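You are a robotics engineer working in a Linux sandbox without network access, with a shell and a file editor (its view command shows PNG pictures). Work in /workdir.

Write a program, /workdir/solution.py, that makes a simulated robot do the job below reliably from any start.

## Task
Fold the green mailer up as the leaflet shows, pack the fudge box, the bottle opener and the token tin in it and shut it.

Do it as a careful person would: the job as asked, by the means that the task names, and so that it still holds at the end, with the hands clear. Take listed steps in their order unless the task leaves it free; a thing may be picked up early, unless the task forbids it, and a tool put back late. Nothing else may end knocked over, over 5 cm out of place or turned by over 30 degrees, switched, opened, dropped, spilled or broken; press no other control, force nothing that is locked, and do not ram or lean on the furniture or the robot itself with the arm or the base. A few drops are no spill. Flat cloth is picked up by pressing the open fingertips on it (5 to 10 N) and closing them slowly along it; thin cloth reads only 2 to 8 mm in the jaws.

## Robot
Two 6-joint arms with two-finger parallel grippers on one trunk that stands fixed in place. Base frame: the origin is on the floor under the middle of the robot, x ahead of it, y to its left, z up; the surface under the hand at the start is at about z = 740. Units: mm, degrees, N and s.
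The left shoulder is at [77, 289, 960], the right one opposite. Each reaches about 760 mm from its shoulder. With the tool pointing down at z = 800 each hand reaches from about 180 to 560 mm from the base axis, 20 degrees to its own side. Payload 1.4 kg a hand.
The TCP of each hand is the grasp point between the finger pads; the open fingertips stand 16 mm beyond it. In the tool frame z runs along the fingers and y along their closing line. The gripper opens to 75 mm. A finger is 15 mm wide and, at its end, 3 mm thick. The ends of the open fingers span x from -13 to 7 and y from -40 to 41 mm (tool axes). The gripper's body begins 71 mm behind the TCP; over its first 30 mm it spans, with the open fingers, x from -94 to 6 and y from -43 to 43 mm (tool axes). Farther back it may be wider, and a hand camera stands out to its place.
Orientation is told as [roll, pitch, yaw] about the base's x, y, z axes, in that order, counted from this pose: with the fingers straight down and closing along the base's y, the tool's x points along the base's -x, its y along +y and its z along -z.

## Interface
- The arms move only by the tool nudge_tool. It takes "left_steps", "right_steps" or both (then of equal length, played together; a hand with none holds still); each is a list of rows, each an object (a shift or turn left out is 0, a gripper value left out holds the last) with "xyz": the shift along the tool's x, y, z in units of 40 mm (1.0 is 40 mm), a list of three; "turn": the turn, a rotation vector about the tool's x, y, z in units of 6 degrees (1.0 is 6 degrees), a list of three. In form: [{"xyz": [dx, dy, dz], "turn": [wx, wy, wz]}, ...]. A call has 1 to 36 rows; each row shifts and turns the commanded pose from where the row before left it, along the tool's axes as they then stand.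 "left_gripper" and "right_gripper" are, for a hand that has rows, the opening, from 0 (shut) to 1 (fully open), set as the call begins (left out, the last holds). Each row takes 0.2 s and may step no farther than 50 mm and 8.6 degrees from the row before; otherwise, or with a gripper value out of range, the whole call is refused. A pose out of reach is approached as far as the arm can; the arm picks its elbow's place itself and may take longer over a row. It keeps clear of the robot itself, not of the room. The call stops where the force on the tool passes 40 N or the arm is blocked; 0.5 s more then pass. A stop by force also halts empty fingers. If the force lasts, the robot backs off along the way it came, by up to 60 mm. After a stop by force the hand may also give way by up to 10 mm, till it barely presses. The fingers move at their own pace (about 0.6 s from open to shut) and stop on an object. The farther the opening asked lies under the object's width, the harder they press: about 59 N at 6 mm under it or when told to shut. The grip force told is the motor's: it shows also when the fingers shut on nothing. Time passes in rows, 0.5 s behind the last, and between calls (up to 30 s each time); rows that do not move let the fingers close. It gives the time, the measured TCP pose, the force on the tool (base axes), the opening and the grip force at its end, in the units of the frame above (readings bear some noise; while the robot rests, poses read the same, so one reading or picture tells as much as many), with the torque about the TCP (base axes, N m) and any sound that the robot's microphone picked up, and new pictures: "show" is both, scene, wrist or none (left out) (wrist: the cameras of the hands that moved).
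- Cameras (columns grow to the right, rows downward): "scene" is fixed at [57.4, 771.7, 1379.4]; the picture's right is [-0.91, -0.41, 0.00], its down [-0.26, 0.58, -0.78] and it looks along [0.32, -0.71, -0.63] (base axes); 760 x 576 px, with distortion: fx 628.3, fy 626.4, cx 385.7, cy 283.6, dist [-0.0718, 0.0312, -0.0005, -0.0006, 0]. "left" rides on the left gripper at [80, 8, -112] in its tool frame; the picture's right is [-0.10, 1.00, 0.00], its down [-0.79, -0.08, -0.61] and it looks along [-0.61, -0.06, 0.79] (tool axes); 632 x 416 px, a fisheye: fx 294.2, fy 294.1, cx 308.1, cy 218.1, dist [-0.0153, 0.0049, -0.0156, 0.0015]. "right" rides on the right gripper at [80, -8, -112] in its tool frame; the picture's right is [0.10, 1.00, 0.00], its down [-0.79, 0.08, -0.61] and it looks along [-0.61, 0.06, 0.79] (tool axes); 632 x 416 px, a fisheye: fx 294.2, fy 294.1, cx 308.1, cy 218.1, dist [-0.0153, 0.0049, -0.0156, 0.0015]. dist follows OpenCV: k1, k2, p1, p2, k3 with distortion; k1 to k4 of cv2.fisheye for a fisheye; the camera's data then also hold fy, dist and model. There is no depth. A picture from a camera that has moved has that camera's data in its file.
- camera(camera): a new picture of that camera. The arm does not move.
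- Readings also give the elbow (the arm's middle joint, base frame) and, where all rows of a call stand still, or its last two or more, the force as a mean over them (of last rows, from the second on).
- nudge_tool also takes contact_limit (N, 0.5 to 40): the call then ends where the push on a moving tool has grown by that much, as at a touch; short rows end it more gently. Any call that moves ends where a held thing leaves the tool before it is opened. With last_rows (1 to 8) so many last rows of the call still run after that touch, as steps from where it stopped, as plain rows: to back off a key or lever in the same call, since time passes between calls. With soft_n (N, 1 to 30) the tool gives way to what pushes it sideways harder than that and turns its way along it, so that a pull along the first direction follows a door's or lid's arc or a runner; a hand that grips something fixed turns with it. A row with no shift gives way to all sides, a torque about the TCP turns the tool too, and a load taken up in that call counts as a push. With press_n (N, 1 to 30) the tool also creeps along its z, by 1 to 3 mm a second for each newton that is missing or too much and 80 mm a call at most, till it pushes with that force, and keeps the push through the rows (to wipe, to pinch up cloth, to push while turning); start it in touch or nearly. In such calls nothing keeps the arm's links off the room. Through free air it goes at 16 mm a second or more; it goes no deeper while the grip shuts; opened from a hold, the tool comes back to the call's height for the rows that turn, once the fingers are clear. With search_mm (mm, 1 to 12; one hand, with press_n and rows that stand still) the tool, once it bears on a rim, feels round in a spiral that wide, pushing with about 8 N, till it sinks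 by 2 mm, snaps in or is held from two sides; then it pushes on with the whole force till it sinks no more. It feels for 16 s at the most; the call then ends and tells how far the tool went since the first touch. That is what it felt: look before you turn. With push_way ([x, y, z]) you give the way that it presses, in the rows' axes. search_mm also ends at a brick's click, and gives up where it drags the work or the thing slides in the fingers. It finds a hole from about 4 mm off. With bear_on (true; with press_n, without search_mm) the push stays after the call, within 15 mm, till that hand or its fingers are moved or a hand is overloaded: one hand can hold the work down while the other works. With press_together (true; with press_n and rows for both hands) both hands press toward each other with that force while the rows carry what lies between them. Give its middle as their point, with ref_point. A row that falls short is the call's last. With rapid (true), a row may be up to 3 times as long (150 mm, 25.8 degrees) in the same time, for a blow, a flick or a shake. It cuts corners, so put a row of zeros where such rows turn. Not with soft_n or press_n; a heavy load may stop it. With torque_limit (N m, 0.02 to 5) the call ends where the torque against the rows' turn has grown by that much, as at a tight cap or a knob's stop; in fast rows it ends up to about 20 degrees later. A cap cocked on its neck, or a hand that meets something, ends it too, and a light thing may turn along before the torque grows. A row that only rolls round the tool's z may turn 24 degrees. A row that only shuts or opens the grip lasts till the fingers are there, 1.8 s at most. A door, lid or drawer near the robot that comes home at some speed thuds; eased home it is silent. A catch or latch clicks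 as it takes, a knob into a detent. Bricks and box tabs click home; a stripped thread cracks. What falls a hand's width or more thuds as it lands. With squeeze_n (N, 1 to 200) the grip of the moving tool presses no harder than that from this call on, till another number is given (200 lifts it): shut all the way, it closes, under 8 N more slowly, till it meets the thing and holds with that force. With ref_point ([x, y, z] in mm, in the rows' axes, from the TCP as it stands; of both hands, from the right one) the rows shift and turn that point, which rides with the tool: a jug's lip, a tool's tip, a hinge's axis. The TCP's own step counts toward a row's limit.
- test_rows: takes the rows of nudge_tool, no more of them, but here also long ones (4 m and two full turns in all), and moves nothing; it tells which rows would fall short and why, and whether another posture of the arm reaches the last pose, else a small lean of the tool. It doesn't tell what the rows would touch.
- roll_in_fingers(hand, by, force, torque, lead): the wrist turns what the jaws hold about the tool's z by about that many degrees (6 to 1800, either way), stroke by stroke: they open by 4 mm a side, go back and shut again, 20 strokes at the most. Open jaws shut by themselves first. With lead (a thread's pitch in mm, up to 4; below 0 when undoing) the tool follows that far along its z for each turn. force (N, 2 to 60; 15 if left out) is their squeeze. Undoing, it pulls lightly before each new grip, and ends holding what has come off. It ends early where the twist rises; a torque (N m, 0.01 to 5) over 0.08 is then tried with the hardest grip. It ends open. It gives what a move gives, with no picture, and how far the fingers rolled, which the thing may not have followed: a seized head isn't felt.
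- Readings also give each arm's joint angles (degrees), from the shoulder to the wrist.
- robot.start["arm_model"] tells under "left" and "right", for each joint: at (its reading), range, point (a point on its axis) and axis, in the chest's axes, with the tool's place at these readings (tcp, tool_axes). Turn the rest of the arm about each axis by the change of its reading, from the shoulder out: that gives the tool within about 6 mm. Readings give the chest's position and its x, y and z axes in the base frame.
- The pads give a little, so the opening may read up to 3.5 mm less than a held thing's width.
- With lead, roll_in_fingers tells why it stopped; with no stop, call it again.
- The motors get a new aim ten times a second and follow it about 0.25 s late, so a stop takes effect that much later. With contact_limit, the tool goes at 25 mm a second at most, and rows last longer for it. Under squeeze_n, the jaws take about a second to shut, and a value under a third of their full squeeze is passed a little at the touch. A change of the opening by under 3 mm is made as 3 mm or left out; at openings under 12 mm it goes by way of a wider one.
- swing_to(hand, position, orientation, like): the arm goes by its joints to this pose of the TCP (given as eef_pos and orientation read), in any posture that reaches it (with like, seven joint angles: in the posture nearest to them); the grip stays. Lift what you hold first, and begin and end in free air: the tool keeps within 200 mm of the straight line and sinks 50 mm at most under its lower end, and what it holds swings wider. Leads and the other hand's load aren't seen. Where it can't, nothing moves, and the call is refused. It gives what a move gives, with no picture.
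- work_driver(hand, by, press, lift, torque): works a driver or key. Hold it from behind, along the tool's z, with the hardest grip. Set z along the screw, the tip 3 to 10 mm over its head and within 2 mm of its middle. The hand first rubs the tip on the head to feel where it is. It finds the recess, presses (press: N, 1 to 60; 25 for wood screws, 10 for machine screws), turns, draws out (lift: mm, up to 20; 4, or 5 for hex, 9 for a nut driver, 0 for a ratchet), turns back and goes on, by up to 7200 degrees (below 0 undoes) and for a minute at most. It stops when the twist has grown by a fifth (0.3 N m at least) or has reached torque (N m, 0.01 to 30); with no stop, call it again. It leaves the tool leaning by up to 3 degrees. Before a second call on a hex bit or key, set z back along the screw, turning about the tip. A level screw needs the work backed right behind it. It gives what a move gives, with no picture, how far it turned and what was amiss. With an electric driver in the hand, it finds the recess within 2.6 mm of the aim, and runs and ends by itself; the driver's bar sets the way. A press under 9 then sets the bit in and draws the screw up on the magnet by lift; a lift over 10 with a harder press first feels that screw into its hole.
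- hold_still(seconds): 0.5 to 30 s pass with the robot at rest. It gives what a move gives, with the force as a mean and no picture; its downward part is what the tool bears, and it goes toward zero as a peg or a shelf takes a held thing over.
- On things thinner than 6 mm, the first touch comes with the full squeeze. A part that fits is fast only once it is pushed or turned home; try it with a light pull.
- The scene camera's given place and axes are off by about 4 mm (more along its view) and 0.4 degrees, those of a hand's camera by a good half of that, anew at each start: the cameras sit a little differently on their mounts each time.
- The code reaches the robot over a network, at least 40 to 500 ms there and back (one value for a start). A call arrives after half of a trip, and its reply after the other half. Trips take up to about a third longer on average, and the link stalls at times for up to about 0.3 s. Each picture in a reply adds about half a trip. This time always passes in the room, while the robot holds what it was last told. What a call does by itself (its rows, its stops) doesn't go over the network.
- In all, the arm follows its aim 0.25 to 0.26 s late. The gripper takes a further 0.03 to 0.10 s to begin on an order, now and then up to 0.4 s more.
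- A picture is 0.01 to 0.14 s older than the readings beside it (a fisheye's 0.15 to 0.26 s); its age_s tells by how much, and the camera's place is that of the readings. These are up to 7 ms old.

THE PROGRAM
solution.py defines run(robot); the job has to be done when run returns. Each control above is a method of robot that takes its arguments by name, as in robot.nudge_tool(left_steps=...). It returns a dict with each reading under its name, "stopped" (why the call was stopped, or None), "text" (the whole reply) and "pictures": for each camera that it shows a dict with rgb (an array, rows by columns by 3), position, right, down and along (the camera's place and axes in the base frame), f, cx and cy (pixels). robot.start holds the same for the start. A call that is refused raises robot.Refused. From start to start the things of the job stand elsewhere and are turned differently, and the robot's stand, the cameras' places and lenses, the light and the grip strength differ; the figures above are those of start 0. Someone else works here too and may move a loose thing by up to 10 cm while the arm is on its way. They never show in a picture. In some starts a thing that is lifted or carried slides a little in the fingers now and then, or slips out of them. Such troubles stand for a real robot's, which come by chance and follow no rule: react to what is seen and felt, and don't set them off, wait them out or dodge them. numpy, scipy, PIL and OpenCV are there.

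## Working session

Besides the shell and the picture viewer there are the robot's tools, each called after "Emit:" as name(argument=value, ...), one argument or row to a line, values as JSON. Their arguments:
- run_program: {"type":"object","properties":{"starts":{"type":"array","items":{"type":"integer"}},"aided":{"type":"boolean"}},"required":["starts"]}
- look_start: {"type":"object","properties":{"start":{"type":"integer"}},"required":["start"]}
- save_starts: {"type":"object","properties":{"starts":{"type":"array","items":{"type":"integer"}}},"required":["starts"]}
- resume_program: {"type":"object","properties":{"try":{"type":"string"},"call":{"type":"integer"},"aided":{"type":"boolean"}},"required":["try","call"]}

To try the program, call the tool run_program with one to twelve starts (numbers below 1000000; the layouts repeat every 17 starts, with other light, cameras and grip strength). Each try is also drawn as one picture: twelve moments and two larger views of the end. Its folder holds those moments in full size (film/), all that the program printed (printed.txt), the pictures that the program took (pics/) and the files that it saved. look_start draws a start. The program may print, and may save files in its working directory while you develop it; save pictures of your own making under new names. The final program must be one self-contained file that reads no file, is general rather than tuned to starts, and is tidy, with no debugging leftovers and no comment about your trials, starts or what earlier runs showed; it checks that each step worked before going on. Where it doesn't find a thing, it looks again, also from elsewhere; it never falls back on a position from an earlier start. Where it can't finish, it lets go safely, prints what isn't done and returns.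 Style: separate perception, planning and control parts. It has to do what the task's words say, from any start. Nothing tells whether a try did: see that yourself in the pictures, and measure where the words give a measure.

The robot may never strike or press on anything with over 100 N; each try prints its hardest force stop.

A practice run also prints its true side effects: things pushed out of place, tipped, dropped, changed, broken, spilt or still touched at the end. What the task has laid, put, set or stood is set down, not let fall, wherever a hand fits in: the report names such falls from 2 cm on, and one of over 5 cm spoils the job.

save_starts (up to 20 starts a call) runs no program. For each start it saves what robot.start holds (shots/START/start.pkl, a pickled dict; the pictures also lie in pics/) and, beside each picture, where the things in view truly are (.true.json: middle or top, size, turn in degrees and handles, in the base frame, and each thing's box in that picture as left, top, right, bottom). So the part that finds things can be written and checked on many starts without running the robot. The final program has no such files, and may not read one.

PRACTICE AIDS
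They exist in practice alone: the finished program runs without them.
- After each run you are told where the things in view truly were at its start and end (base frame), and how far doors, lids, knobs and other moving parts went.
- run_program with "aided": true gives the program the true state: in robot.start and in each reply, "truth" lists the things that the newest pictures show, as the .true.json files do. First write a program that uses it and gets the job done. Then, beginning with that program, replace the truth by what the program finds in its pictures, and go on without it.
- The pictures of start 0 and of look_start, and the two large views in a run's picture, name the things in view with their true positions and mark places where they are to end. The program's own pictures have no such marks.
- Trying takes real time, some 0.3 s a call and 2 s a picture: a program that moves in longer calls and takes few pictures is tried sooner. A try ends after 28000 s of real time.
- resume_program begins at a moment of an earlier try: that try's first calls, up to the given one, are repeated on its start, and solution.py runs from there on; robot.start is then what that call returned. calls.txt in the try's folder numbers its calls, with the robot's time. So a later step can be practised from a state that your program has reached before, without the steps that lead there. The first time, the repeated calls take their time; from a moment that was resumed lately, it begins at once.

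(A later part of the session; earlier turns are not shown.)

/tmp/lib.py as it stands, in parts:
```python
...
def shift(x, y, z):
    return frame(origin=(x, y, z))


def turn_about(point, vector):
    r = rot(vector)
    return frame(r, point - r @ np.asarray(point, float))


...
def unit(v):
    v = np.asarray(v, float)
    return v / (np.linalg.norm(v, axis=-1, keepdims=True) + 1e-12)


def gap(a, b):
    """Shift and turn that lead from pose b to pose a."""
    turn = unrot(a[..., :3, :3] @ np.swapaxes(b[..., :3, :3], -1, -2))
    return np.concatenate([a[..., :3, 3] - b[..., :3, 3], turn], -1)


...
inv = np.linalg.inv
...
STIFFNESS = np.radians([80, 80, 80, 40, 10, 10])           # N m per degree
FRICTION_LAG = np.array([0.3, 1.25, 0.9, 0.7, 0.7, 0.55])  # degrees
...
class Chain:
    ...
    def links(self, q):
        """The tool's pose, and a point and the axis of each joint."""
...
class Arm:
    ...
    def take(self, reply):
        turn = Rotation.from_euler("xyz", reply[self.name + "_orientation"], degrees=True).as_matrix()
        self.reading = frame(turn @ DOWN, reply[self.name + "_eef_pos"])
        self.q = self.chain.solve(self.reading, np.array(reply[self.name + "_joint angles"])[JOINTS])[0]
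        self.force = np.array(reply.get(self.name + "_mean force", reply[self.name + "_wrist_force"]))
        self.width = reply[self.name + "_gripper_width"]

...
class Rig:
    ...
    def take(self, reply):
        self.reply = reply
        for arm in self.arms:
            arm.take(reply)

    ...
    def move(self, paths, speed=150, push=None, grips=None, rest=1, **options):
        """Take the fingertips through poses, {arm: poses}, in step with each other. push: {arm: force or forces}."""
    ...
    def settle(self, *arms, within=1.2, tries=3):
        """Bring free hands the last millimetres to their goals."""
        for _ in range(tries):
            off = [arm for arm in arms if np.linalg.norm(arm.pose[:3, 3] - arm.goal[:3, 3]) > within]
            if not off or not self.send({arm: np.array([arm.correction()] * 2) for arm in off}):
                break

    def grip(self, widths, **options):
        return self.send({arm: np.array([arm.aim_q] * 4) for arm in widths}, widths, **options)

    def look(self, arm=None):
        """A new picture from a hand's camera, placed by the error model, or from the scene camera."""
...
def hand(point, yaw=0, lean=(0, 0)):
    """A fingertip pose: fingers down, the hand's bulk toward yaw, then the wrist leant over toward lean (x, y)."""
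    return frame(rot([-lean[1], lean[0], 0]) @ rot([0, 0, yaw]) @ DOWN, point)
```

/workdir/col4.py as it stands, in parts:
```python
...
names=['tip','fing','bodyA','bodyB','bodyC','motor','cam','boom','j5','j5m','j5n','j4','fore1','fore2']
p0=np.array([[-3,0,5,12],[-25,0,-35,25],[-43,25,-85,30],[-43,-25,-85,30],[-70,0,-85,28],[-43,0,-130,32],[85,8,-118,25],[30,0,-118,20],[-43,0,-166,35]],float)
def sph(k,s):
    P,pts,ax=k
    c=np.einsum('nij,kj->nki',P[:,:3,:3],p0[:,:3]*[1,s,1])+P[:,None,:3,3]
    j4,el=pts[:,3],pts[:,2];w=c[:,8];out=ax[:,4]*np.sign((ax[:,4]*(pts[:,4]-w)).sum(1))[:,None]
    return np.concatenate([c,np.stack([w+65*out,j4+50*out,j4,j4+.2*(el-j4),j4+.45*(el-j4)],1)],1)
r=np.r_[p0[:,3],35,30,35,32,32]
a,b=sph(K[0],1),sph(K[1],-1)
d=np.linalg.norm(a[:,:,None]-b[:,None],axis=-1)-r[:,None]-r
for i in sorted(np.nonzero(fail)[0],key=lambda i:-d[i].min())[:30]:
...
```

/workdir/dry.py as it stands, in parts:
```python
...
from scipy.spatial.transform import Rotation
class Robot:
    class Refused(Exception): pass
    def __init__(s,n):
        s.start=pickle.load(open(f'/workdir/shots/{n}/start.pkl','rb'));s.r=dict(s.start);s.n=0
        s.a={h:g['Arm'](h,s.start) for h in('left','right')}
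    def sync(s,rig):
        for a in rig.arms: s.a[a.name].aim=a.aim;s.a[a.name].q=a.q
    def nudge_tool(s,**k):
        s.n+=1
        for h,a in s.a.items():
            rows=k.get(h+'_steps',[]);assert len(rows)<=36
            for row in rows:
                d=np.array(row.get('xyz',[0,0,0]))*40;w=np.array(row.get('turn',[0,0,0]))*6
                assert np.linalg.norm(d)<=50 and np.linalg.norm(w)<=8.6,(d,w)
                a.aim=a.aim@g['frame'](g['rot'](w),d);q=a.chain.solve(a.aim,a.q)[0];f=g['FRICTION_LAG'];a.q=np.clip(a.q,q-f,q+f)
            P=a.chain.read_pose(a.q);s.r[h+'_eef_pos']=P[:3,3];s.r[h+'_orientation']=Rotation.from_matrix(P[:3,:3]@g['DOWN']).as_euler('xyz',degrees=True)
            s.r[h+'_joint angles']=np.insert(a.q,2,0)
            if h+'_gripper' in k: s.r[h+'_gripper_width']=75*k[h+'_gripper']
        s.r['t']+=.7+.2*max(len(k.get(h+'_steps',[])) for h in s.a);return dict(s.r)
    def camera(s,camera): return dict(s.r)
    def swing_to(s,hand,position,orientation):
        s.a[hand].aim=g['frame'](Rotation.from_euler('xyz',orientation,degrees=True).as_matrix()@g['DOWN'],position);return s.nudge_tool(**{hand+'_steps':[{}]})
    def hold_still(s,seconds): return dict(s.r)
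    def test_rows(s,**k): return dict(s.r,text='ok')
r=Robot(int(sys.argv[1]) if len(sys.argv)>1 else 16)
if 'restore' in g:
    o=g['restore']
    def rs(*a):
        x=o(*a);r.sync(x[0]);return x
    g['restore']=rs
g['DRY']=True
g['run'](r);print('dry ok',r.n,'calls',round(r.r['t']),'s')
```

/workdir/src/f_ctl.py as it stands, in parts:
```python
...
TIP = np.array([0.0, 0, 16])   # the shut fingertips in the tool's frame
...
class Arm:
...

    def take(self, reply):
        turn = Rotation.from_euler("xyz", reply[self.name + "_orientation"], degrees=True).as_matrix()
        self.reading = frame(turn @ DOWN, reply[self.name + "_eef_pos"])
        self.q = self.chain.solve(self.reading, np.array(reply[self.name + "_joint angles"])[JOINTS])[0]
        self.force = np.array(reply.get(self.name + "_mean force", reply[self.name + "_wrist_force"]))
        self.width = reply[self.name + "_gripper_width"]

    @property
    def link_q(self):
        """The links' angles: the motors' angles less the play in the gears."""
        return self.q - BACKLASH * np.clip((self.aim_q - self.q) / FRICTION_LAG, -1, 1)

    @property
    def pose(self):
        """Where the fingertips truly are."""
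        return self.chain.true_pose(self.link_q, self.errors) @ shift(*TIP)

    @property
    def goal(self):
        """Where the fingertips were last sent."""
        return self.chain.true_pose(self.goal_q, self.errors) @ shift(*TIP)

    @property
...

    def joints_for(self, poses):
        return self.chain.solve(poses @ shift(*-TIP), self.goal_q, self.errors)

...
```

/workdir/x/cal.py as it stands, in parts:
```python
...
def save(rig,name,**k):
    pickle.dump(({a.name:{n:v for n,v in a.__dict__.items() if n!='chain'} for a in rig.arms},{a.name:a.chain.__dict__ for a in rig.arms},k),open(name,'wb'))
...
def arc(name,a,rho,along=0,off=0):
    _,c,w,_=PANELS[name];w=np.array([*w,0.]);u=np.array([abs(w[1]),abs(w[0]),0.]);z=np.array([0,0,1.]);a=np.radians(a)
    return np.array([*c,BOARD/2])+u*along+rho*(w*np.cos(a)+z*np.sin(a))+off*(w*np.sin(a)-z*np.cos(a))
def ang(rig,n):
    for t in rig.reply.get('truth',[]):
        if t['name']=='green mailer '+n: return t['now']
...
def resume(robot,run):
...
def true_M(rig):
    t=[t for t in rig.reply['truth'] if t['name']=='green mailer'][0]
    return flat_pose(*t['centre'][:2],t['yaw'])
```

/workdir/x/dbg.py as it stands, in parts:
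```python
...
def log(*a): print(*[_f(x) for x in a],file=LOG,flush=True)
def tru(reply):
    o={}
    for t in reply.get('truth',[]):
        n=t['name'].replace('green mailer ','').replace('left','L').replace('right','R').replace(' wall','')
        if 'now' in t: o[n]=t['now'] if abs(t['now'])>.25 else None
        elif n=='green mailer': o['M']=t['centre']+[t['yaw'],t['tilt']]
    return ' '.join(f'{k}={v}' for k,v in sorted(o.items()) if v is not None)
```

```bash
cd /workdir
python3 - <<'E'
s=open('dry.py').read()
s=s.replace('''class Robot:
''','''p0=np.array([[-3,0,5,12],[-25,0,-35,25],[-43,25,-85,30],[-43,-25,-85,30],[-70,0,-85,28],[-43,0,-130,32],[85,8,-118,25],[30,0,-118,20],[-43,0,-166,35]],float)
RAD=np.r_[p0[:,3],35,30,35,32,32];NM=['tip','fing','bodyA','bodyB','bodyC','motor','cam','boom','j5','j5m','j5n','j4','fore1','fore2']
def sph(a,q):
    P,pts,ax=a.chain.links(q);c=g['apply'](P,p0[:,:3]*[1,1 if a.name=='left' else -1,1])
    j4,el=pts[3],pts[2];w=c[8];out=ax[4]*np.sign(ax[4]@(pts[4]-w))
    return np.vstack([c,w+65*out,j4+50*out,j4,j4+.2*(el-j4),j4+.45*(el-j4)])
WARN=[]
class Robot:
''')
s=s.replace('''        s.n+=1
        for h,a in s.a.items():
            rows=k.get(h+'_steps',[]);assert len(rows)<=36
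''','''        s.n+=1;T={}
        for h,a in s.a.items():
            rows=k.get(h+'_steps',[]);assert len(rows)<=36;T[h]=[] if rows else [sph(a,a.q)]
''')
s=s.replace('''a.q=np.clip(a.q,q-f,q+f)
''','''a.q=np.clip(a.q,q-f,q+f);T[h].append(sph(a,a.q))
''')
s=s.replace('''        s.r['t']+=''','''        d=np.linalg.norm(np.array(T['left'])[:,:,None]-np.array(T['right'])[:,None],axis=-1)-RAD[:,None]-RAD
        if d.min()<22: i=np.unravel_index(d.argmin(),d.shape);WARN.append(f"call {s.n}: {d.min():.0f} {NM[i[1]]}-{NM[i[2]]}")
        s.r['t']+=''')
s=s.replace("round(r.r['t']),'s')","round(r.r['t']),'s',WARN)")
open('dry.py','w').write(s)
E
cat > x/e9.py <<'E'
def run(robot):
    rig,k=resume(robot,None);M=k['M'];L,R=rig.arms;Q=M[:3,:3]
    def st(t,arm=R): log(round(rig.reply['t'],1),t,(inv(M)@arm.pose)[:3,3],'lag',Q.T@gap(arm.goal,arm.pose)[:3],'F',Q.T@arm.force,tru(rig.reply))
    def rad(n,a,f,t=0): return Q@(f*unit(arc(n,a,0)-arc(n,a,1))+t*unit(arc(n,a+1,1)-arc(n,a,1)))
    o=(180,(15,-15));ol=(90,(-30,-5));X=55
    rig.look()
    rig.move({L:[M@hand([-65,30,90],*ol),M@hand([-65,30,20],*ol)],R:[M@hand([X,-140,90],*o),M@hand([X,-136,20],*o)]},rest=2)
    rig.move({L:M@hand([-65,30,5],*ol),R:M@hand([X,-134,3],*o)},speed=40,rest=2)
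    rig.move({L:M@hand([-65,30,4],*ol)},push={L:np.array([0,0,-22])},rest=2);st('hold',L)
    rig.move({R:M@hand([X,-126,2],*o)},push={R:Q@[0,4,-1]},speed=40,rest=2);st('in')
    for a in(5,10,15,20,28):
        rig.move({R:M@hand(arc('front',a,66,X,0),*o)},push={R:rad('front',a,4,a*.04)},speed=40);st(a)
    rig.move({R:M@hand([X,-150,40],*o)},speed=60);st('release')
    rig.move({R:M@hand([X,-150,60],*o)},grips={R:75},rest=3)
    def B(p): return M@hand(p,*o)@shift(0,-37.5*np.sign(hand(p,*o)[1,1]*-1),0)
    def stb(t): st(t);
    rig.move({R:B([X,-132,15])},speed=80);rig.move({R:B([X,-132,3])},speed=40,rest=2);st('down')
    rig.move({R:B([X,-122,2])},push={R:Q@[0,4,-1]},speed=40,rest=2);st('in')
    for a in(7,15,25,35,50):
        rig.move({R:B(arc('front',a,63,X,1))},push={R:rad('front',a,4,a*.04)},speed=40);st(a)
    rig.look(R)
    def go(A,sp=80): rig.move({R:[B(arc('front',a,50,X,2)) for a in A]},push={R:np.array([rad('front',a,0,1+a*.015) for a in A])},speed=sp)
    go([65],40);st(65)
    rig.move({R:B([X,-85,85])},speed=80);st('release')
    for top,hold in((90,0),(90,8),(120,0),(150,0),(175,0),(175,8)):
        rig.move({R:[B([X,-130,85]),B([X,-130,20]),B(arc('front',45,50,X,2))]},speed=120)
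        go(np.r_[np.arange(60,top,15),top]);st(top)
        if hold: rig.take(robot.hold_still(seconds=hold));st('held')
        rig.move({R:[B(arc('front',a,50,X,2)) for a in np.arange(top,89,-15)]+[B([X,-68,85])]},speed=120);st('release')
    rig.take(robot.hold_still(seconds=8));st('wait');rig.look()
E
./mk e9; head -12 /tmp/dry/log.txt | cut -c1-100;  grep ' in ' /tmp/dry/log.txt
```

```text
dry ok 39 calls 67 s []
6.9 hold [-108.5, -17.1, -74.6] lag [43.5, 47.1, 78.6] F [-0.0, 0.4, 0.6] 
8.4 in [55.7, -113.4, 7.0] lag [-0.7, -12.6, -5.0] F [-1.1, -0.1, -0.1] 
9.5 5 [53.4, -110.2, 14.2] lag [1.6, -14.5, -7.2] F [-1.1, -0.1, -0.1] 
10.6 10 [54.0, -109.6, 19.6] lag [1.0, -14.4, -6.9] F [-1.1, -0.1, -0.1] 
11.7 15 [54.5, -108.4, 25.0] lag [0.5, -14.3, -6.6] F [-1.1, -0.1, -0.1] 
12.8 20 [55.2, -106.7, 30.2] lag [-0.2, -14.3, -6.3] F [-1.1, -0.1, -0.1] 
14.1 28 [56.4, -102.8, 38.1] lag [-1.4, -14.4, -5.8] F [-1.1, -0.1, -0.1] 
15.6 release [55.8, -149.0, 40.3] lag [-0.8, -1.0, -0.3] F [-1.1, -0.1, -0.1] 
20.5 down [56.5, -95.5, 12.6] lag [-0.3, -0.3, -0.0] F [-1.1, -0.1, -0.1] 
22.0 in [56.6, -72.2, 17.3] lag [-0.3, -13.5, -5.7] F [-1.1, -0.1, -0.1] 
23.1 7 [55.2, -70.6, 25.3] lag [1.0, -14.8, -7.8] F [-1.1, -0.1, -0.1] 
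24.4 15 [56.1, -69.4, 33.4] lag [0.2, -14.5, -7.1] F [-1.1, -0.1, -0.1] 
8.4 in [55.7, -113.4, 7.0] lag [-0.7, -12.6, -5.0] F [-1.1, -0.1, -0.1] 
22.0 in [56.6, -72.2, 17.3] lag [-0.3, -13.5, -5.7] F [-1.1, -0.1, -0.1] 
```

Emit:
resume_program(
  try="005_start16",
  call=35,
  aided=true,
)

```text
start 16: the program ran to its end; ended at 181 s after 45 calls; force stops 0; side effects: invite box is still touched; picture: runs/012_start16/film.png
truly, at the start (base frame, mm): green mailer middle [448.0, 8.0, 741.0], turned -94.0 degrees; fudge box middle [599.0, 433.0, 748.0], turned 173.0 degrees; green mailer inside top [452.0, 7.0, 743.0], turned -94.0 degrees; bottle opener middle [699.0, -274.0, 748.0], turned -14.0 degrees; token tin middle [587.0, -212.0, 748.0], turned 62.0 degrees; green mailer left front ear middle [367.0, 134.0, 741.0], turned to -0.0 degrees (shut 90.0, open 0.0); green mailer front wall middle [358.0, 13.0, 741.0], turned to -0.0 degrees (shut 90.0, open 0.0); green mailer left outer wall middle [456.0, 137.0, 741.0], turned to -0.0 degrees (shut 90.0, open 0.0); green mailer left wall top middle [459.0, 172.0, 741.0], turned to 0.0 degrees (shut 90.0, open 0.0); green mailer right front ear middle [351.0, -108.0, 741.0], turned to -0.0 degrees (shut 90.0, open 0.0); green mailer left inner wall middle [461.0, 206.0, 741.0], turned to 0.0 degrees (shut 90.0, open 0.0); green mailer left back ear middle [545.0, 123.0, 741.0], turned to 0.0 degrees (shut 90.0, open 0.0); green mailer right outer wall middle [440.0, -122.0, 741.0], turned to -0.0 degrees (shut 90.0, open 0.0); green mailer back wall middle [538.0, 2.0, 741.0], turned to -0.0 degrees (shut 90.0, open 0.0); green mailer right wall top middle [437.0, -157.0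, 741.0], turned to 0.0 degrees (shut 90.0, open 0.0); green mailer right inner wall middle [435.0, -191.0, 741.0], turned to 0.0 degrees (shut 90.0, open 0.0)
truly, at the end (base frame, mm): green mailer middle [448.0, 7.0, 741.0], turned -93.0 degrees; fudge box middle [599.0, 433.0, 748.0], turned 173.0 degrees; green mailer inside top [452.0, 7.0, 743.0], turned -93.0 degrees; bottle opener middle [699.0, -274.0, 748.0], turned -14.0 degrees; token tin middle [587.0, -212.0, 748.0], turned 62.0 degrees; green mailer left outer wall middle [456.0, 137.0, 742.0], turned to 0.0 degrees (shut 90.0, open 0.0); green mailer left back ear middle [545.0, 123.0, 742.0], turned to 0.0 degrees (shut 90.0, open 0.0); green mailer left wall top middle [458.0, 172.0, 742.0], turned to -0.0 degrees (shut 90.0, open 0.0); green mailer back wall middle [539.0, 2.0, 741.0], turned to 0.0 degrees (shut 90.0, open 0.0); green mailer left front ear middle [367.0, 133.0, 742.0], turned to 0.0 degrees (shut 90.0, open 0.0); green mailer left inner wall middle [460.0, 206.0, 742.0], turned to -0.0 degrees (shut 90.0, open 0.0); green mailer right outer wall middle [441.0, -123.0, 742.0], turned to 0.0 degrees (shut 90.0, open 0.0); green mailer right front ear middle [352.0, -109.0, 742.0], turned to -0.0 degrees (shut 90.0, open 0.0); green mailer front wall middle [358.0, 13.0, 742.0], turned to 1.0 degrees (shut 90.0, open 0.0); green mailer right wall top middle [438.0, -157.0, 742.0], turned to -0.0 degrees (shut 90.0, open 0.0); green mailer left lid wing middle [635.0, 107.0, 741.0], turned to 0.0 degrees (shut 90.0, open 0.0)
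truly, parts that move: green mailer left front ear turns from 90 (shut) to 0 (open) degrees: -0 at the start, -0 to -0 on the way, 0 at the end; green mailer front wall turns from 90 (shut) to 0 (open) degrees: -0 at the start, -0 to 3.1 on the way, 1 at the end; green mailer left outer wall turns from 90 (shut) to 0 (open) degrees: -0 at the start, -0 to -0 on the way, 0 at the end; green mailer left wall top turns from 90 (shut) to 0 (open) degrees: 0 at the start, 0 to 0 on the way, -0 at the end; green mailer right front ear turns from 90 (shut) to 0 (open) degrees: -0 at the start, -0 to -0 on the way, -0 at the end; green mailer left inner wall turns from 90 (shut) to 0 (open) degrees: 0 at the start, 0 to 0 on the way, -0 at the end; green mailer left back ear turns from 90 (shut) to 0 (open) degrees: 0 at the start, 0 to 0 on the way, 0 at the end; green mailer right outer wall turns from 90 (shut) to 0 (open) degrees: -0 at the start, -0 to -0 on the way, 0 at the end
```

```bash
cd /workdir; cat $(./last)/log.txt | cut -c1-260
```

```text
89.0 hold [-66.2, 24.7, -4.1] lag [1.2, 5.3, 8.1] F [-1.3, 2.4, 24.1] M=[448.0, 7.0, 741.0, -94.0, 0]
90.7 in [60.9, -123.6, 2.1] lag [-5.9, -2.4, -0.1] F [4.1, -6.0, 2.4] M=[448.0, 7.0, 741.0, -94.0, 0]
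91.9 5 [61.4, -123.9, 5.9] lag [-6.4, -0.8, 1.2] F [-0.8, -1.4, -3.7] M=[448.0, 7.0, 741.0, -94.0, 0] front=1.3
93.1 10 [56.1, -110.4, 18.4] lag [-1.1, -13.6, -5.6] F [0.8, -0.5, -3.2] M=[448.0, 7.0, 741.0, -94.0, 0] front=1.3
94.3 15 [56.2, -108.8, 23.0] lag [-1.2, -14.0, -4.7] F [-0.4, -1.1, -3.7] M=[448.0, 7.0, 741.0, -94.0, 0] front=1.3
95.6 20 [56.3, -107.8, 28.4] lag [-1.3, -13.2, -4.5] F [-0.3, -0.7, -3.4] M=[448.0, 7.0, 741.0, -94.0, 0] front=1.2
97.0 28 [57.6, -103.2, 36.7] lag [-2.6, -14.0, -4.4] F [-0.1, -1.6, -3.9] M=[448.0, 7.0, 741.0, -94.0, 0] front=1.2
98.6 release [57.1, -147.4, 40.4] lag [-2.1, -2.6, -0.4] F [-3.3, 3.0, -2.2] M=[448.0, 7.0, 741.0, -94.0, 0] front=1.2
103.9 down [57.5, -96.3, 10.6] lag [-1.2, 0.5, 1.9] F [-0.8, -0.2, 2.8] M=[448.0, 7.0, 741.0, -94.0, 0] front=1.2
105.5 in [61.0, -85.2, 11.3] lag [-4.7, -0.6, 0.3] F [3.4, -6.8, 1.5] M=[448.0, 7.0, 741.0, -93.0, 0] front=1.5
106.7 7 [62.1, -85.6, 15.7] lag [-5.8, 0.2, 1.9] F [0.3, -2.2, -4.5] M=[448.0, 7.0, 741.0, -93.0, 0] front=3.1
108.2 15 [58.6, -69.4, 31.7] lag [-2.3, -14.4, -5.5] F [0.7, -0.9, -3.3] M=[448.0, 7.0, 741.0, -93.0, 0] front=1.0
109.6 25 [59.8, -65.9, 40.3] lag [-3.5, -14.4, -3.7] F [-0.2, -0.6, -3.3] M=[448.0, 7.0, 741.0, -93.0, 0] front=1.0
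111.1 35 [61.1, -60.7, 49.9] lag [-4.9, -14.2, -3.7] F [0.4, -2.0, -3.6] M=[448.0, 7.0, 741.0, -93.0, 0] front=1.0
112.7 50 [63.1, -51.8, 58.5] lag [-6.8, -12.3, 0.0] F [0.9, -0.4, -4.4] M=[448.0, 7.0, 741.0, -93.0, 0] front=1.0
114.8 65 [57.7, -37.2, 61.0] lag [-1.4, -8.6, -5.7] F [4.0, -5.7, 1.1] M=[448.0, 7.0, 741.0, -93.0, 0] front=1.0
116.4 release [58.1, -47.7, 93.2] lag [-1.8, -1.1, 1.4] F [1.2, 0.8, -3.5] M=[448.0, 7.0, 741.0, -93.0, 0] front=1.0
120.5 90 [57.9, -15.4, 65.5] lag [-1.6, -9.4, -4.6] F [4.3, -5.2, 1.2] M=[448.0, 7.0, 741.0, -93.0, 0] front=1.0
121.9 release [57.3, -28.0, 97.0] lag [-1.0, -3.8, -2.4] F [1.4, -0.5, -1.5] M=[448.0, 7.0, 741.0, -93.0, 0] front=1.0
126.0 90 [57.9, -16.2, 64.3] lag [-1.6, -8.5, -3.4] F [4.1, -5.6, 0.7] M=[448.0, 7.0, 741.0, -93.0, 0] front=1.0
134.7 held [58.1, -15.7, 64.5] lag [-1.8, -9.0, -3.6] F [4.1, -5.4, 0.4] M=[448.0, 7.0, 741.0, -93.0, 0] front=1.0
136.2 release [57.3, -29.1, 94.8] lag [-1.0, -2.7, -0.2] F [1.7, 0.2, -2.8] M=[448.0, 7.0, 741.0, -93.0, 0] front=1.0
140.7 120 [61.7, 5.9, 54.5] lag [-5.4, -5.4, 0.7] F [4.6, -5.5, -0.4] M=[448.0, 7.0, 741.0, -93.0, 0] front=1.0
142.3 release [57.8, -31.4, 92.8] lag [-1.5, -0.4, 1.8] F [1.3, -1.2, -2.8] M=[448.0, 7.0, 741.0, -93.0, 0] front=1.0
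147.0 150 [63.8, 18.0, 29.7] lag [-7.5, 1.6, 8.0] F [3.7, -5.3, 1.1] M=[448.0, 7.0, 741.0, -93.0, 0] front=1.0
148.9 release [57.3, -32.9, 92.0] lag [-1.1, 1.1, 2.6] F [0.5, 0.7, -4.2] M=[448.0, 7.0, 741.0, -93.0, 0] front=1.0
153.9 175 [63.2, 16.2, 13.4] lag [-7.0, 10.6, 3.8] F [6.0, -8.5, 7.0] M=[448.0, 7.0, 741.0, -93.0, 0] front=1.0
156.0 release [55.3, -29.8, 96.3] lag [1.0, -2.0, -1.7] F [-3.1, 5.4, -1.0] M=[448.0, 7.0, 741.0, -93.0, 0] front=1.0
161.1 175 [63.8, 16.4, 13.4] lag [-7.5, 10.4, 3.9] F [5.9, -8.6, 6.1] M=[448.0, 7.0, 741.0, -93.0, 0] front=1.0
170.0 held [63.8, 16.5, 13.2] lag [-7.5, 10.4, 4.0] F [5.2, -8.0, 6.9] M=[448.0, 7.0, 741.0, -93.0, 0] front=1.0
172.1 release [56.8, -29.4, 96.7] lag [-0.5, -2.3, -2.1] F [-2.3, 3.3, -0.9] M=[448.0, 7.0, 741.0, -93.0, 0] front=1.0
180.9 wait [58.1, -31.8, 96.0] lag [-1.9, 0.0, -1.4] F [-1.7, 3.0, -0.6] M=[448.0, 7.0, 741.0, -93.0, 0] front=1.0
```

```bash
cd /workdir && cat > x/e10.py <<'E'
def run(robot):
    rig,k=resume(robot,None);M=k['M'];L,R=rig.arms;Q=M[:3,:3]
    def st(t,arm=R): log(round(rig.reply['t'],1),t,(inv(M)@arm.pose)[:3,3],'lag',Q.T@gap(arm.goal,arm.pose)[:3],'w',arm.width,rig.reply.get(arm.name+'_grip_force'),'F',Q.T@arm.force,tru(rig.reply))
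    def wr(f,r): f=np.array(f,float);return np.r_[Q@f,Q@np.cross(r,f)/1000]
    def rad(n,a,f,t=0): return Q@(f*unit(arc(n,a,0)-arc(n,a,1))+t*unit(arc(n,a+1,1)-arc(n,a,1)))
    rig.move({L:hand([300,380,900],0)},speed=200);rig.look()
    def pinch(A,out,yaw,lean,sq,N,angles):
        out=np.array([*out,0.]);A=np.array([*A,2.6]);ax=np.cross(out,[0,0,1])
        c=A+37.5*out+[0,0,3]
        P=turn_about(A,ax*-2)@hand(c,yaw,lean)
        rig.move({R:[M@shift(0,0,50)@P,M@shift(0,0,12)@P]},grips={R:75},rest=2,squeeze_n=sq);rig.settle(R);st('above')
        rig.move({R:M@P},speed=30,rest=1)
        rig.move({R:M@shift(0,0,-3)@P},push={R:wr([0,0,-N],-10*out)},speed=40,rest=2);st('down')
        rig.grip({R:0});st('shut')
        P=shift(*((R.width/2-37.5)*out))@shift(0,0,-3)@P
        for a in angles:
            rig.move({R:M@turn_about(A,ax*a)@P},push={R:wr(np.array([0,0,-N])-3*out,-35*out)},speed=70,rest=1);st(a)
        rig.grip({R:75});st('open')
        rig.move({R:M@shift(*(25*out+[0,0,60]))@turn_about(A,ax*a)@P},speed=100);st('up')
    pinch((30,-50),(0,-1),180,(22,0),4,18,[10,22,36])
    if not globals().get('DRY') and ang(rig,'front wall')<5: return
    o=(180,(15,-30));ol=(90,(-20,-8));X=55
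    def B(p): return M@hand(p,*o)@shift(0,-37.5*np.sign(hand(p,*o)[1,1]*-1),0)
    rig.move({L:[M@hand([-75,30,90],*ol),M@hand([-75,30,20],*ol)],R:[B([X,-140,60]),B([X,-136,20])]},rest=2,squeeze_n=200)
    rig.move({L:M@hand([-75,30,5],*ol),R:B([X,-134,4])},speed=40,rest=2)
    rig.move({L:M@hand([-75,30,4],*ol)},push={L:np.array([0,0,-20])},rest=2);st('hold',L)
    rig.move({R:B([X,-116,4])},push={R:Q@[0,1.5,0]},speed=40,rest=2);st('in')
    for a in(20,35):
        rig.move({R:B(arc('front',a,54,X,2))},push={R:rad('front',a,1,a*.03)},speed=40);st(a)
    def go(A,sp=80): rig.move({R:[B(arc('front',a,50,X,2)) for a in A]},push={R:np.array([rad('front',a,0,1+a*.015) for a in A])},speed=sp)
    go([60],40);st(60)
    rig.move({R:B([X,-85,85])},speed=80);st('release')
    if not globals().get('DRY') and ang(rig,'front wall')<15: return
    for top,hold in((90,0),(90,8),(120,0),(150,0),(175,0),(175,8)):
        a=ang(rig,'front wall') or 0
        rig.move({R:[B([X,-130,85]),B(arc('front',a,68,X,12)),B(arc('front',a,50,X,10))]},speed=120)
        go(np.r_[np.arange(a+10,top,15),top]);st(top)
        if hold: rig.take(robot.hold_still(seconds=hold));st('held')
        rig.move({R:[B(arc('front',a,50,X,2)) for a in np.arange(top,89,-15)]+[B([X,-68,85])]},speed=120);st('release')
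    rig.take(robot.hold_still(seconds=8));st('wait');rig.look()
E
./mk e10
```

```text
    rows = arm.plan(poses, forces)
  File "/workdir/solution.py", line 403, in plan
    raise Trouble(f"the {self.name} hand cannot reach {np.round(poses[miss.argmax(), :3, 3])}")
<run_path>.Trouble: the right hand cannot reach [395. -19. 742.]
```

```bash
cd /workdir && sed -i 's|(R.width/2-37.5)|(max(R.width,64)/2-37.5)|' x/e10.py && ./mk e10
```

```text
dry ok 36 calls 73 s []
```

Emit:
resume_program(
  try="005_start16",
  call=35,
  aided=true,
)

```text
start 16: the program ran to its end; ended at 111 s after 14 calls; force stops 0; side effects: none; picture: runs/013_start16/film.png
truly, at the start (base frame, mm): green mailer middle [448.0, 8.0, 741.0], turned -94.0 degrees; fudge box middle [599.0, 433.0, 748.0], turned 173.0 degrees; green mailer inside top [452.0, 7.0, 743.0], turned -94.0 degrees; bottle opener middle [699.0, -274.0, 748.0], turned -14.0 degrees; token tin middle [587.0, -212.0, 748.0], turned 62.0 degrees; green mailer left front ear middle [367.0, 134.0, 741.0], turned to -0.0 degrees (shut 90.0, open 0.0); green mailer front wall middle [358.0, 13.0, 741.0], turned to -0.0 degrees (shut 90.0, open 0.0); green mailer left outer wall middle [456.0, 137.0, 741.0], turned to -0.0 degrees (shut 90.0, open 0.0); green mailer left wall top middle [459.0, 172.0, 741.0], turned to 0.0 degrees (shut 90.0, open 0.0); green mailer right front ear middle [351.0, -108.0, 741.0], turned to -0.0 degrees (shut 90.0, open 0.0); green mailer left inner wall middle [461.0, 206.0, 741.0], turned to 0.0 degrees (shut 90.0, open 0.0); green mailer left back ear middle [545.0, 123.0, 741.0], turned to 0.0 degrees (shut 90.0, open 0.0); green mailer right outer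 wall middle [440.0, -122.0, 741.0], turned to -0.0 degrees (shut 90.0, open 0.0); green mailer back wall middle [538.0, 2.0, 741.0], turned to -0.0 degrees (shut 90.0, open 0.0); green mailer right wall top middle [437.0, -157.0, 741.0], turned to 0.0 degrees (shut 90.0, open 0.0); green mailer right inner wall middle [435.0, -191.0, 741.0], turned to 0.0 degrees (shut 90.0, open 0.0)
truly, at the end (base frame, mm): green mailer middle [440.0, 6.0, 742.0], turned -94.0 degrees; fudge box middle [599.0, 433.0, 748.0], turned 173.0 degrees; green mailer inside top [444.0, 6.0, 743.0], turned -94.0 degrees; bottle opener middle [699.0, -274.0, 748.0], turned -14.0 degrees; token tin middle [587.0, -212.0, 748.0], turned 62.0 degrees; green mailer front wall middle [350.0, 12.0, 743.0], turned to 3.3 degrees (shut 90.0, open 0.0); green mailer right front ear middle [343.0, -109.0, 743.0], turned to 0.0 degrees (shut 90.0, open 0.0); green mailer right outer wall middle [431.0, -124.0, 742.0], turned to 0.1 degrees (shut 90.0, open 0.0); green mailer left front ear middle [359.0, 133.0, 743.0], turned to 0.0 degrees (shut 90.0, open 0.0); green mailer right wall top middle [429.0, -158.0, 742.0], turned to -0.0 degrees (shut 90.0, open 0.0); green mailer back wall middle [530.0, 0.0, 742.0], turned to -0.0 degrees (shut 90.0, open 0.0); green mailer left outer wall middle [449.0, 136.0, 742.0], turned to 0.1 degrees (shut 90.0, open 0.0); green mailer right inner wall middle [426.0, -193.0, 742.0], turned to -0.0 degrees (shut 90.0, open 0.0); green mailer right back ear middle [521.0, -121.0, 742.0], turned to 0.0 degrees (shut 90.0, open 0.0); green mailer left wall top middle [451.0, 171.0, 742.0], turned to -0.0 degrees (shut 90.0, open 0.0); green mailer left back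 ear middle [537.0, 121.0, 742.0], turned to 0.0 degrees (shut 90.0, open 0.0)
truly, parts that move: green mailer left front ear turns from 90 (shut) to 0 (open) degrees: -0 at the start, -0 to -0 on the way, 0 at the end; green mailer front wall turns from 90 (shut) to 0 (open) degrees: -0 at the start, -0 to 13.7 on the way, 3.3 at the end; green mailer left outer wall turns from 90 (shut) to 0 (open) degrees: -0 at the start, -0 to 0.1 on the way, 0.1 at the end; green mailer left wall top turns from 90 (shut) to 0 (open) degrees: 0 at the start, 0 to 0 on the way, -0 at the end; green mailer right front ear turns from 90 (shut) to 0 (open) degrees: -0 at the start, -0 to -0 on the way, 0 at the end; green mailer left inner wall turns from 90 (shut) to 0 (open) degrees: 0 at the start, 0 to 0 on the way, 0 at the end; green mailer left back ear turns from 90 (shut) to 0 (open) degrees: 0 at the start, 0 to 0 on the way, 0 at the end; green mailer right outer wall turns from 90 (shut) to 0 (open) degrees: -0 at the start, -0 to 0.1 on the way, 0.1 at the end
```

```bash
cd /workdir; cat $(./last)/log.txt | cut -c1-260
```

```text
91.0 above [28.5, -85.9, 16.7] lag [1.5, -1.7, -0.4] w 74.9 0.0 F [-0.4, -1.3, -3.3] M=[448.0, 8.0, 741.0, -94.0, 0]
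94.2 down [35.0, -88.3, 2.5] lag [-5.0, 0.7, -1.2] w 74.6 0.1 F [2.3, -4.2, 26.8] M=[448.0, 8.0, 741.0, -94.0, 0]
100.7 shut [34.4, -86.0, 2.2] lag [-4.4, -1.5, -0.9] w 69.6 6.5 F [2.4, -4.5, 27.4] M=[448.0, 8.0, 741.0, -94.0, 0]
102.3 10 [34.3, -85.6, 9.7] lag [-4.3, 1.0, -2.3] w 69.0 3.8 F [2.2, -8.5, 22.1] M=[448.0, 8.0, 741.0, -94.0, 0] front=13.7
104.7 22 [34.4, -75.9, 13.4] lag [-4.4, -6.9, 1.1] w 49.8 0.0 F [-0.4, -1.9, 17.7] M=[447.0, 8.0, 741.0, -94.0, 0] front=3.3
106.9 36 [37.2, -63.7, 8.7] lag [-7.1, -15.3, 13.3] w 11.9 0.0 F [-0.1, -1.3, 12.1] M=[443.0, 7.0, 741.0, -94.0, 0] front=3.3
108.9 open [36.8, -90.1, 27.5] lag [-6.8, 11.1, -5.5] w 73.9 0.1 F [-2.1, -0.1, 16.4] M=[440.0, 6.0, 741.0, -94.0, 0] front=3.3
110.9 up [29.1, -105.5, 79.9] lag [0.9, 1.5, 2.1] w 74.9 0.0 F [-4.0, 9.1, -0.9] M=[440.0, 6.0, 742.0, -94.0, 0] front=3.3
```

```bash
cd /workdir && sed -i 's|(22,0),4,18,\[10,22,36\]|(22,0),9,20,[8,16,25,36]|; s|-3\*out,-35|-5*out,-35|' x/e10.py && ./mk e10
```

```text
dry ok 37 calls 74 s []
```

Emit:
resume_program(
  try="005_start16",
  call=35,
  aided=true,
)

```text
start 16: the program ran to its end; ended at 130 s after 23 calls; force stops 0; side effects: invite box is still touched; picture: runs/014_start16/film.png
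truly, at the start (base frame, mm): green mailer middle [448.0, 8.0, 741.0], turned -94.0 degrees; fudge box middle [599.0, 433.0, 748.0], turned 173.0 degrees; green mailer inside top [452.0, 7.0, 743.0], turned -94.0 degrees; bottle opener middle [699.0, -274.0, 748.0], turned -14.0 degrees; token tin middle [587.0, -212.0, 748.0], turned 62.0 degrees; green mailer left front ear middle [367.0, 134.0, 741.0], turned to -0.0 degrees (shut 90.0, open 0.0); green mailer front wall middle [358.0, 13.0, 741.0], turned to -0.0 degrees (shut 90.0, open 0.0); green mailer left outer wall middle [456.0, 137.0, 741.0], turned to -0.0 degrees (shut 90.0, open 0.0); green mailer left wall top middle [459.0, 172.0, 741.0], turned to 0.0 degrees (shut 90.0, open 0.0); green mailer right front ear middle [351.0, -108.0, 741.0], turned to -0.0 degrees (shut 90.0, open 0.0); green mailer left inner wall middle [461.0, 206.0, 741.0], turned to 0.0 degrees (shut 90.0, open 0.0); green mailer left back ear middle [545.0, 123.0, 741.0], turned to 0.0 degrees (shut 90.0, open 0.0); green mailer right outer wall middle [440.0, -122.0, 741.0], turned to -0.0 degrees (shut 90.0, open 0.0); green mailer back wall middle [538.0, 2.0, 741.0], turned to -0.0 degrees (shut 90.0, open 0.0); green mailer right wall top middle [437.0, -157.0, 741.0], turned to 0.0 degrees (shut 90.0, open 0.0); green mailer right inner wall middle [435.0, -191.0, 741.0], turned to 0.0 degrees (shut 90.0, open 0.0)
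truly, at the end (base frame, mm): green mailer middle [456.0, 2.0, 741.0], turned -89.0 degrees; fudge box middle [599.0, 433.0, 748.0], turned 173.0 degrees; green mailer inside top [460.0, 2.0, 743.0], turned -89.0 degrees; bottle opener middle [699.0, -274.0, 748.0], turned -14.0 degrees; token tin middle [587.0, -212.0, 748.0], turned 62.0 degrees; green mailer left outer wall middle [454.0, 132.0, 742.0], turned to 0.1 degrees (shut 90.0, open 0.0); green mailer left back ear middle [543.0, 125.0, 742.0], turned to 0.1 degrees (shut 90.0, open 0.0); green mailer left wall top middle [454.0, 167.0, 742.0], turned to -0.0 degrees (shut 90.0, open 0.0); green mailer back wall middle [547.0, 3.0, 742.0], turned to 0.0 degrees (shut 90.0, open 0.0); green mailer front wall middle [367.0, 1.0, 749.0], turned to 13.1 degrees (shut 90.0, open 0.0); green mailer left inner wall middle [453.0, 201.0, 742.0], turned to -0.0 degrees (shut 90.0, open 0.0); green mailer left front ear middle [366.0, 122.0, 748.0], turned to 0.0 degrees (shut 90.0, open 0.0); green mailer right front ear middle [369.0, -120.0, 748.0], turned to 0.0 degrees (shut 90.0, open 0.0); green mailer right outer wall middle [458.0, -128.0, 742.0], turned to 0.2 degrees (shut 90.0, open 0.0); green mailer left lid wing middle [635.0, 115.0, 742.0], turned to 0.1 degrees (shut 90.0, open 0.0); green mailer lid middle [635.0, 5.0, 742.0], turned to -0.0 degrees (shut 90.0, open 0.0)
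truly, parts that move: green mailer left front ear turns from 90 (shut) to 0 (open) degrees: -0 at the start, -0 to -0 on the way, 0 at the end; green mailer front wall turns from 90 (shut) to 0 (open) degrees: -0 at the start, -0 to 33.2 on the way, 13.1 at the end; green mailer left outer wall turns from 90 (shut) to 0 (open) degrees: -0 at the start, -0 to 0.1 on the way, 0.1 at the end; green mailer left wall top turns from 90 (shut) to 0 (open) degrees: 0 at the start, 0 to 0 on the way, -0 at the end; green mailer right front ear turns from 90 (shut) to 0 (open) degrees: -0 at the start, -0 to -0 on the way, 0 at the end; green mailer left inner wall turns from 90 (shut) to 0 (open) degrees: 0 at the start, 0 to 0 on the way, -0 at the end; green mailer left back ear turns from 90 (shut) to 0 (open) degrees: 0 at the start, 0 to 0.1 on the way, 0.1 at the end; green mailer right outer wall turns from 90 (shut) to 0 (open) degrees: -0 at the start, -0 to 0.8 on the way, 0.2 at the end
```

```bash
cd /workdir; cat $(./last)/log.txt | cut -c1-260
```

```text
91.1 above [32.8, -89.4, 14.0] lag [-2.8, 1.8, 2.2] w 74.9 0.0 F [-3.2, 3.8, -2.5] M=[448.0, 8.0, 741.0, -94.0, 0]
94.3 down [36.4, -89.7, 0.0] lag [-6.4, 2.2, 1.2] w 74.6 0.0 F [2.7, -4.9, 28.1] M=[448.0, 8.0, 741.0, -94.0, 0]
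100.7 shut [35.5, -86.7, 0.5] lag [-5.5, -0.8, 0.7] w 69.6 8.6 F [2.3, -4.3, 28.3] M=[449.0, 8.0, 741.0, -94.0, 0] R outer=0.8
102.4 8 [35.1, -84.8, 8.5] lag [-5.1, 0.0, -2.3] w 69.0 6.0 F [2.4, -9.3, 24.1] M=[449.0, 8.0, 741.0, -94.0, 0] R outer=0.8 front=11.8
104.5 16 [35.0, -83.6, 12.9] lag [-5.0, -0.3, -2.0] w 67.7 11.1 F [0.5, -8.6, 21.5] M=[449.0, 8.0, 741.0, -94.0, 0] R outer=0.8 front=19.6
106.2 25 [34.9, -81.2, 17.7] lag [-4.9, -1.0, -1.6] w 67.0 7.1 F [-0.2, -7.7, 19.5] M=[449.0, 8.0, 741.0, -94.0, 0] R outer=0.8 front=29.6
108.9 36 [39.5, -73.5, 14.6] lag [-9.5, -5.5, 7.4] w 38.9 0.1 F [0.4, -4.7, 15.3] M=[450.0, 6.0, 742.0, -93.0, 0] R outer=0.4 front=10.6
111.2 open [40.0, -86.5, 26.1] lag [-10.0, 7.5, -4.1] w 73.9 0.0 F [-2.5, -0.4, 17.5] M=[449.0, 6.0, 742.0, -93.0, 0] R outer=0.4 front=10.6
113.4 up [31.2, -105.8, 78.4] lag [-1.2, 1.8, 3.6] w 74.9 0.2 F [-4.2, 7.1, -1.6] M=[449.0, 6.0, 742.0, -93.0, 0] R outer=0.4 front=10.6
121.4 hold [-74.0, 24.8, -2.8] lag [-1.1, 5.2, 6.8] w 0.0 41.1 F [-0.6, 2.9, 23.1] M=[449.0, 6.0, 741.0, -93.0, 0] R outer=0.4 front=10.7
123.2 in [58.7, -82.1, 22.4] lag [-1.2, -1.4, 0.1] w 74.9 0.3 F [3.6, -4.2, 2.0] M=[449.0, 6.0, 741.0, -93.0, 0] R outer=0.4 front=10.9
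124.7 20 [60.2, -80.3, 32.5] lag [-2.7, 2.4, 4.0] w 74.9 0.3 F [0.5, -2.0, -4.3] M=[449.0, 6.0, 741.0, -93.0, 0] R outer=0.4 front=20.8
126.1 35 [61.7, -79.4, 41.2] lag [-4.2, 7.5, 8.0] w 74.9 1.5 F [0.8, -2.9, -4.9] M=[449.0, 6.0, 741.0, -93.0, 0] R outer=0.3 front=26.9
127.8 60 [70.9, -66.5, 48.3] lag [-13.4, 13.2, 13.9] w 74.9 1.1 F [1.2, -3.7, -7.1] M=[455.0, 2.0, 742.0, -90.0, 0] front=33.2
129.4 release [56.0, -54.3, 101.0] lag [1.5, 1.8, 2.5] w 74.9 0.0 F [0.8, -1.6, -3.9] M=[456.0, 2.0, 741.0, -89.0, 0] front=13.1
```

```bash
cd /workdir && ls runs/014_start16/film runs/012_start16/pics; python3 - <<'E'
from PIL import Image
a=Image.open('runs/009_start16/pics/059_right.png').convert('RGB');b=Image.open('start0/pics/000_scene.png').convert('RGB').crop((300,0,520,220)).resize((416,416),Image.LANCZOS)
import numpy as np
g=lambda im:Image.fromarray((255*(np.asarray(im)/255.)**.6).astype('uint8'))
c=Image.new('RGB',(632+416,416));c.paste(g(a),(0,0));c.paste(g(b),(632,0));c.save('pics/a.png')
E
```

```text
runs/012_start16/pics:
048_scene.json
048_scene.png
073_right.json
073_right.png
105_scene.json
105_scene.png

runs/014_start16/film:
00_78s.png
01_83s.png
02_84s.png
03_84s.png
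04_90s.png
05_101s.png
06_106s.png
07_113s.png
08_119s.png
09_119s.png
10_126s.png
11_130s.png
```

View /workdir/pics/a.png

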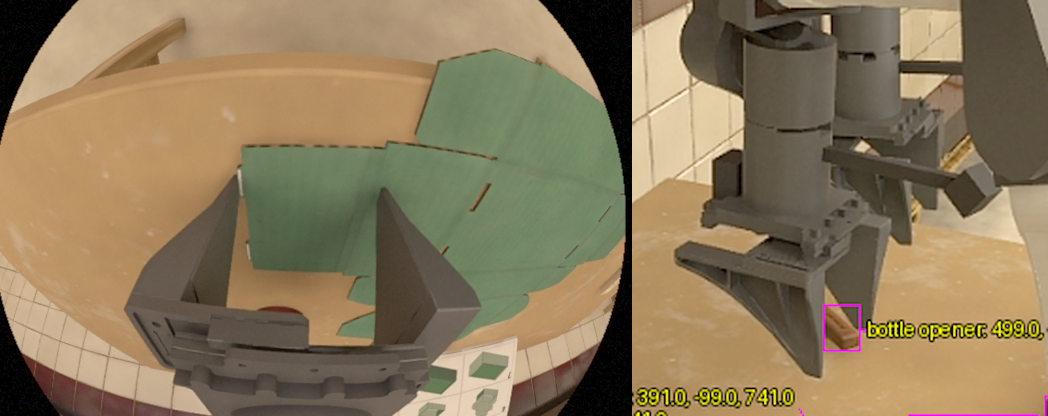

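```bash
cd /workdir && tail -3 runs/014_start16/calls.txt | cut -c1-150; python3 - <<'E'
s=open('src/f_ctl.py').read()
s=s.replace('''    def joints_for(self, poses):''','''    @property
    def load(self):
        """The force that the fingertips exert, from how far the soft joints stay behind their aims."""
        jacobian = self.chain.jacobian(self.q, TIP)[:3] * np.degrees(1e-3)
        behind = self.aim_q - self.q - self.lags.mean(0) - 0.7 * self.heading * FRICTION_LAG
        return np.linalg.lstsq((jacobian / STIFFNESS / FRICTION_LAG).T, behind / FRICTION_LAG, rcond=None)[0]

    def joints_for(self, poses):''')
open('src/f_ctl.py','w').write(s)
s=open('dry.py').read()
s=s.replace("""if 'restore' in g:
    o=g['restore']
    def rs(*a):
        x=o(*a);r.sync(x[0]);return x
    g['restore']=rs
""","""if 'resume' in g:
    o=g['resume']
    def rs(*a):
        r.start['t']=1e9;x=o(*a);r.sync(x[0]);return x
    g['resume']=rs
    g['true_M']=lambda rig:g['flat_pose'](*g.get('DRY_M',(450,5,-92)))
""")
open('dry.py','w').write(s)
E
cat > x/e11.py <<'E'
def run(robot):
    rig,k=resume(robot,'014');L,R=rig.arms;rig.look();rig.reply=dict(rig.reply,truth=rig.seen.get('truth',[]));M=true_M(rig);Q=M[:3,:3]
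    def st(t,arm=R): log(round(rig.reply['t'],1),t,(inv(M)@arm.pose)[:3,3],'lag',Q.T@gap(arm.goal,arm.pose)[:3],'load',Q.T@arm.load,'F',Q.T@arm.force,tru(rig.reply))
    o=(165,(20,-42));ol=(120,(-25,0));X=30;H=M@hand([-45,30,2],*ol)
    def B(p): return M@hand(p,*o)
    rig.move({L:[shift(0,0,30)@L.goal,shift(0,0,20)@H],R:[B([70,-150,80]),B([X,-140,20])]},grips={R:0},rest=2)
    rig.move({L:shift(0,0,3)@H,R:B([X,-134,5])},speed=40,rest=2);st('free')
    rig.move({L:H},push={L:np.array([0,0,-25])},rest=2);st('hold',L)
    rig.move({R:B([X,-112,5])},push={R:Q@[0,1,0]},speed=40,rest=2);st('in')
    def tip(a):
        if a<65: return arc('front',a,63,X,4.5)-11*np.array([0,-np.sin(np.radians(25)),np.cos(np.radians(25))])
        return arc('front',a,52,X,4.5)
    def tang(a): return unit(arc('front',a+1,1)-arc('front',a,1))
    def go(A,T,sp=60):
        F=np.array([T*Q@tang(a) for a in A])
        rig.move({R:[B(tip(a)) for a in A],L:[H]*len(A)},push={R:F,L:F*[-1,-1,0]+[0,0,-25]},speed=sp,rest=2)
        a=ang(rig,'front wall') or A[-1];return np.clip(R.load@Q@tang(a),2,9)
    T=2
    for top,hold in((60,0),(90,0),(90,8),(120,0),(145,0),(170,0),(170,8)):
        a=ang(rig,'front wall') or 13
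        if top>60: rig.move({R:[B(arc('front',a,80,X,10)),B(tip(a))]},speed=100);T=2
        n=3 if top<100 else 2
        for b in np.linspace(a,top,n+1)[1:]:
            T=go(np.linspace(a,b,5)[1:],T+1);st((round(b),round(T,1)));a=b
        if hold: rig.take(robot.hold_still(seconds=hold));st('held')
        rig.move({R:[B(arc('front',a,58,X,5)) for a in np.arange(top,min(top-1,89),-15)]+[B([X,-85,85]),B([X,-125,80])]},speed=120);st('release')
        if top==60 and not globals().get('DRY') and ang(rig,'front wall')<15: return
    rig.take(robot.hold_still(seconds=8));st('wait');rig.look()
E
./mk e11
```

```text
56 126.1 s nudge_tool
57 127.8 s nudge_tool
58 129.4 s nudge_tool
dry ok 34 calls 66 s []
```

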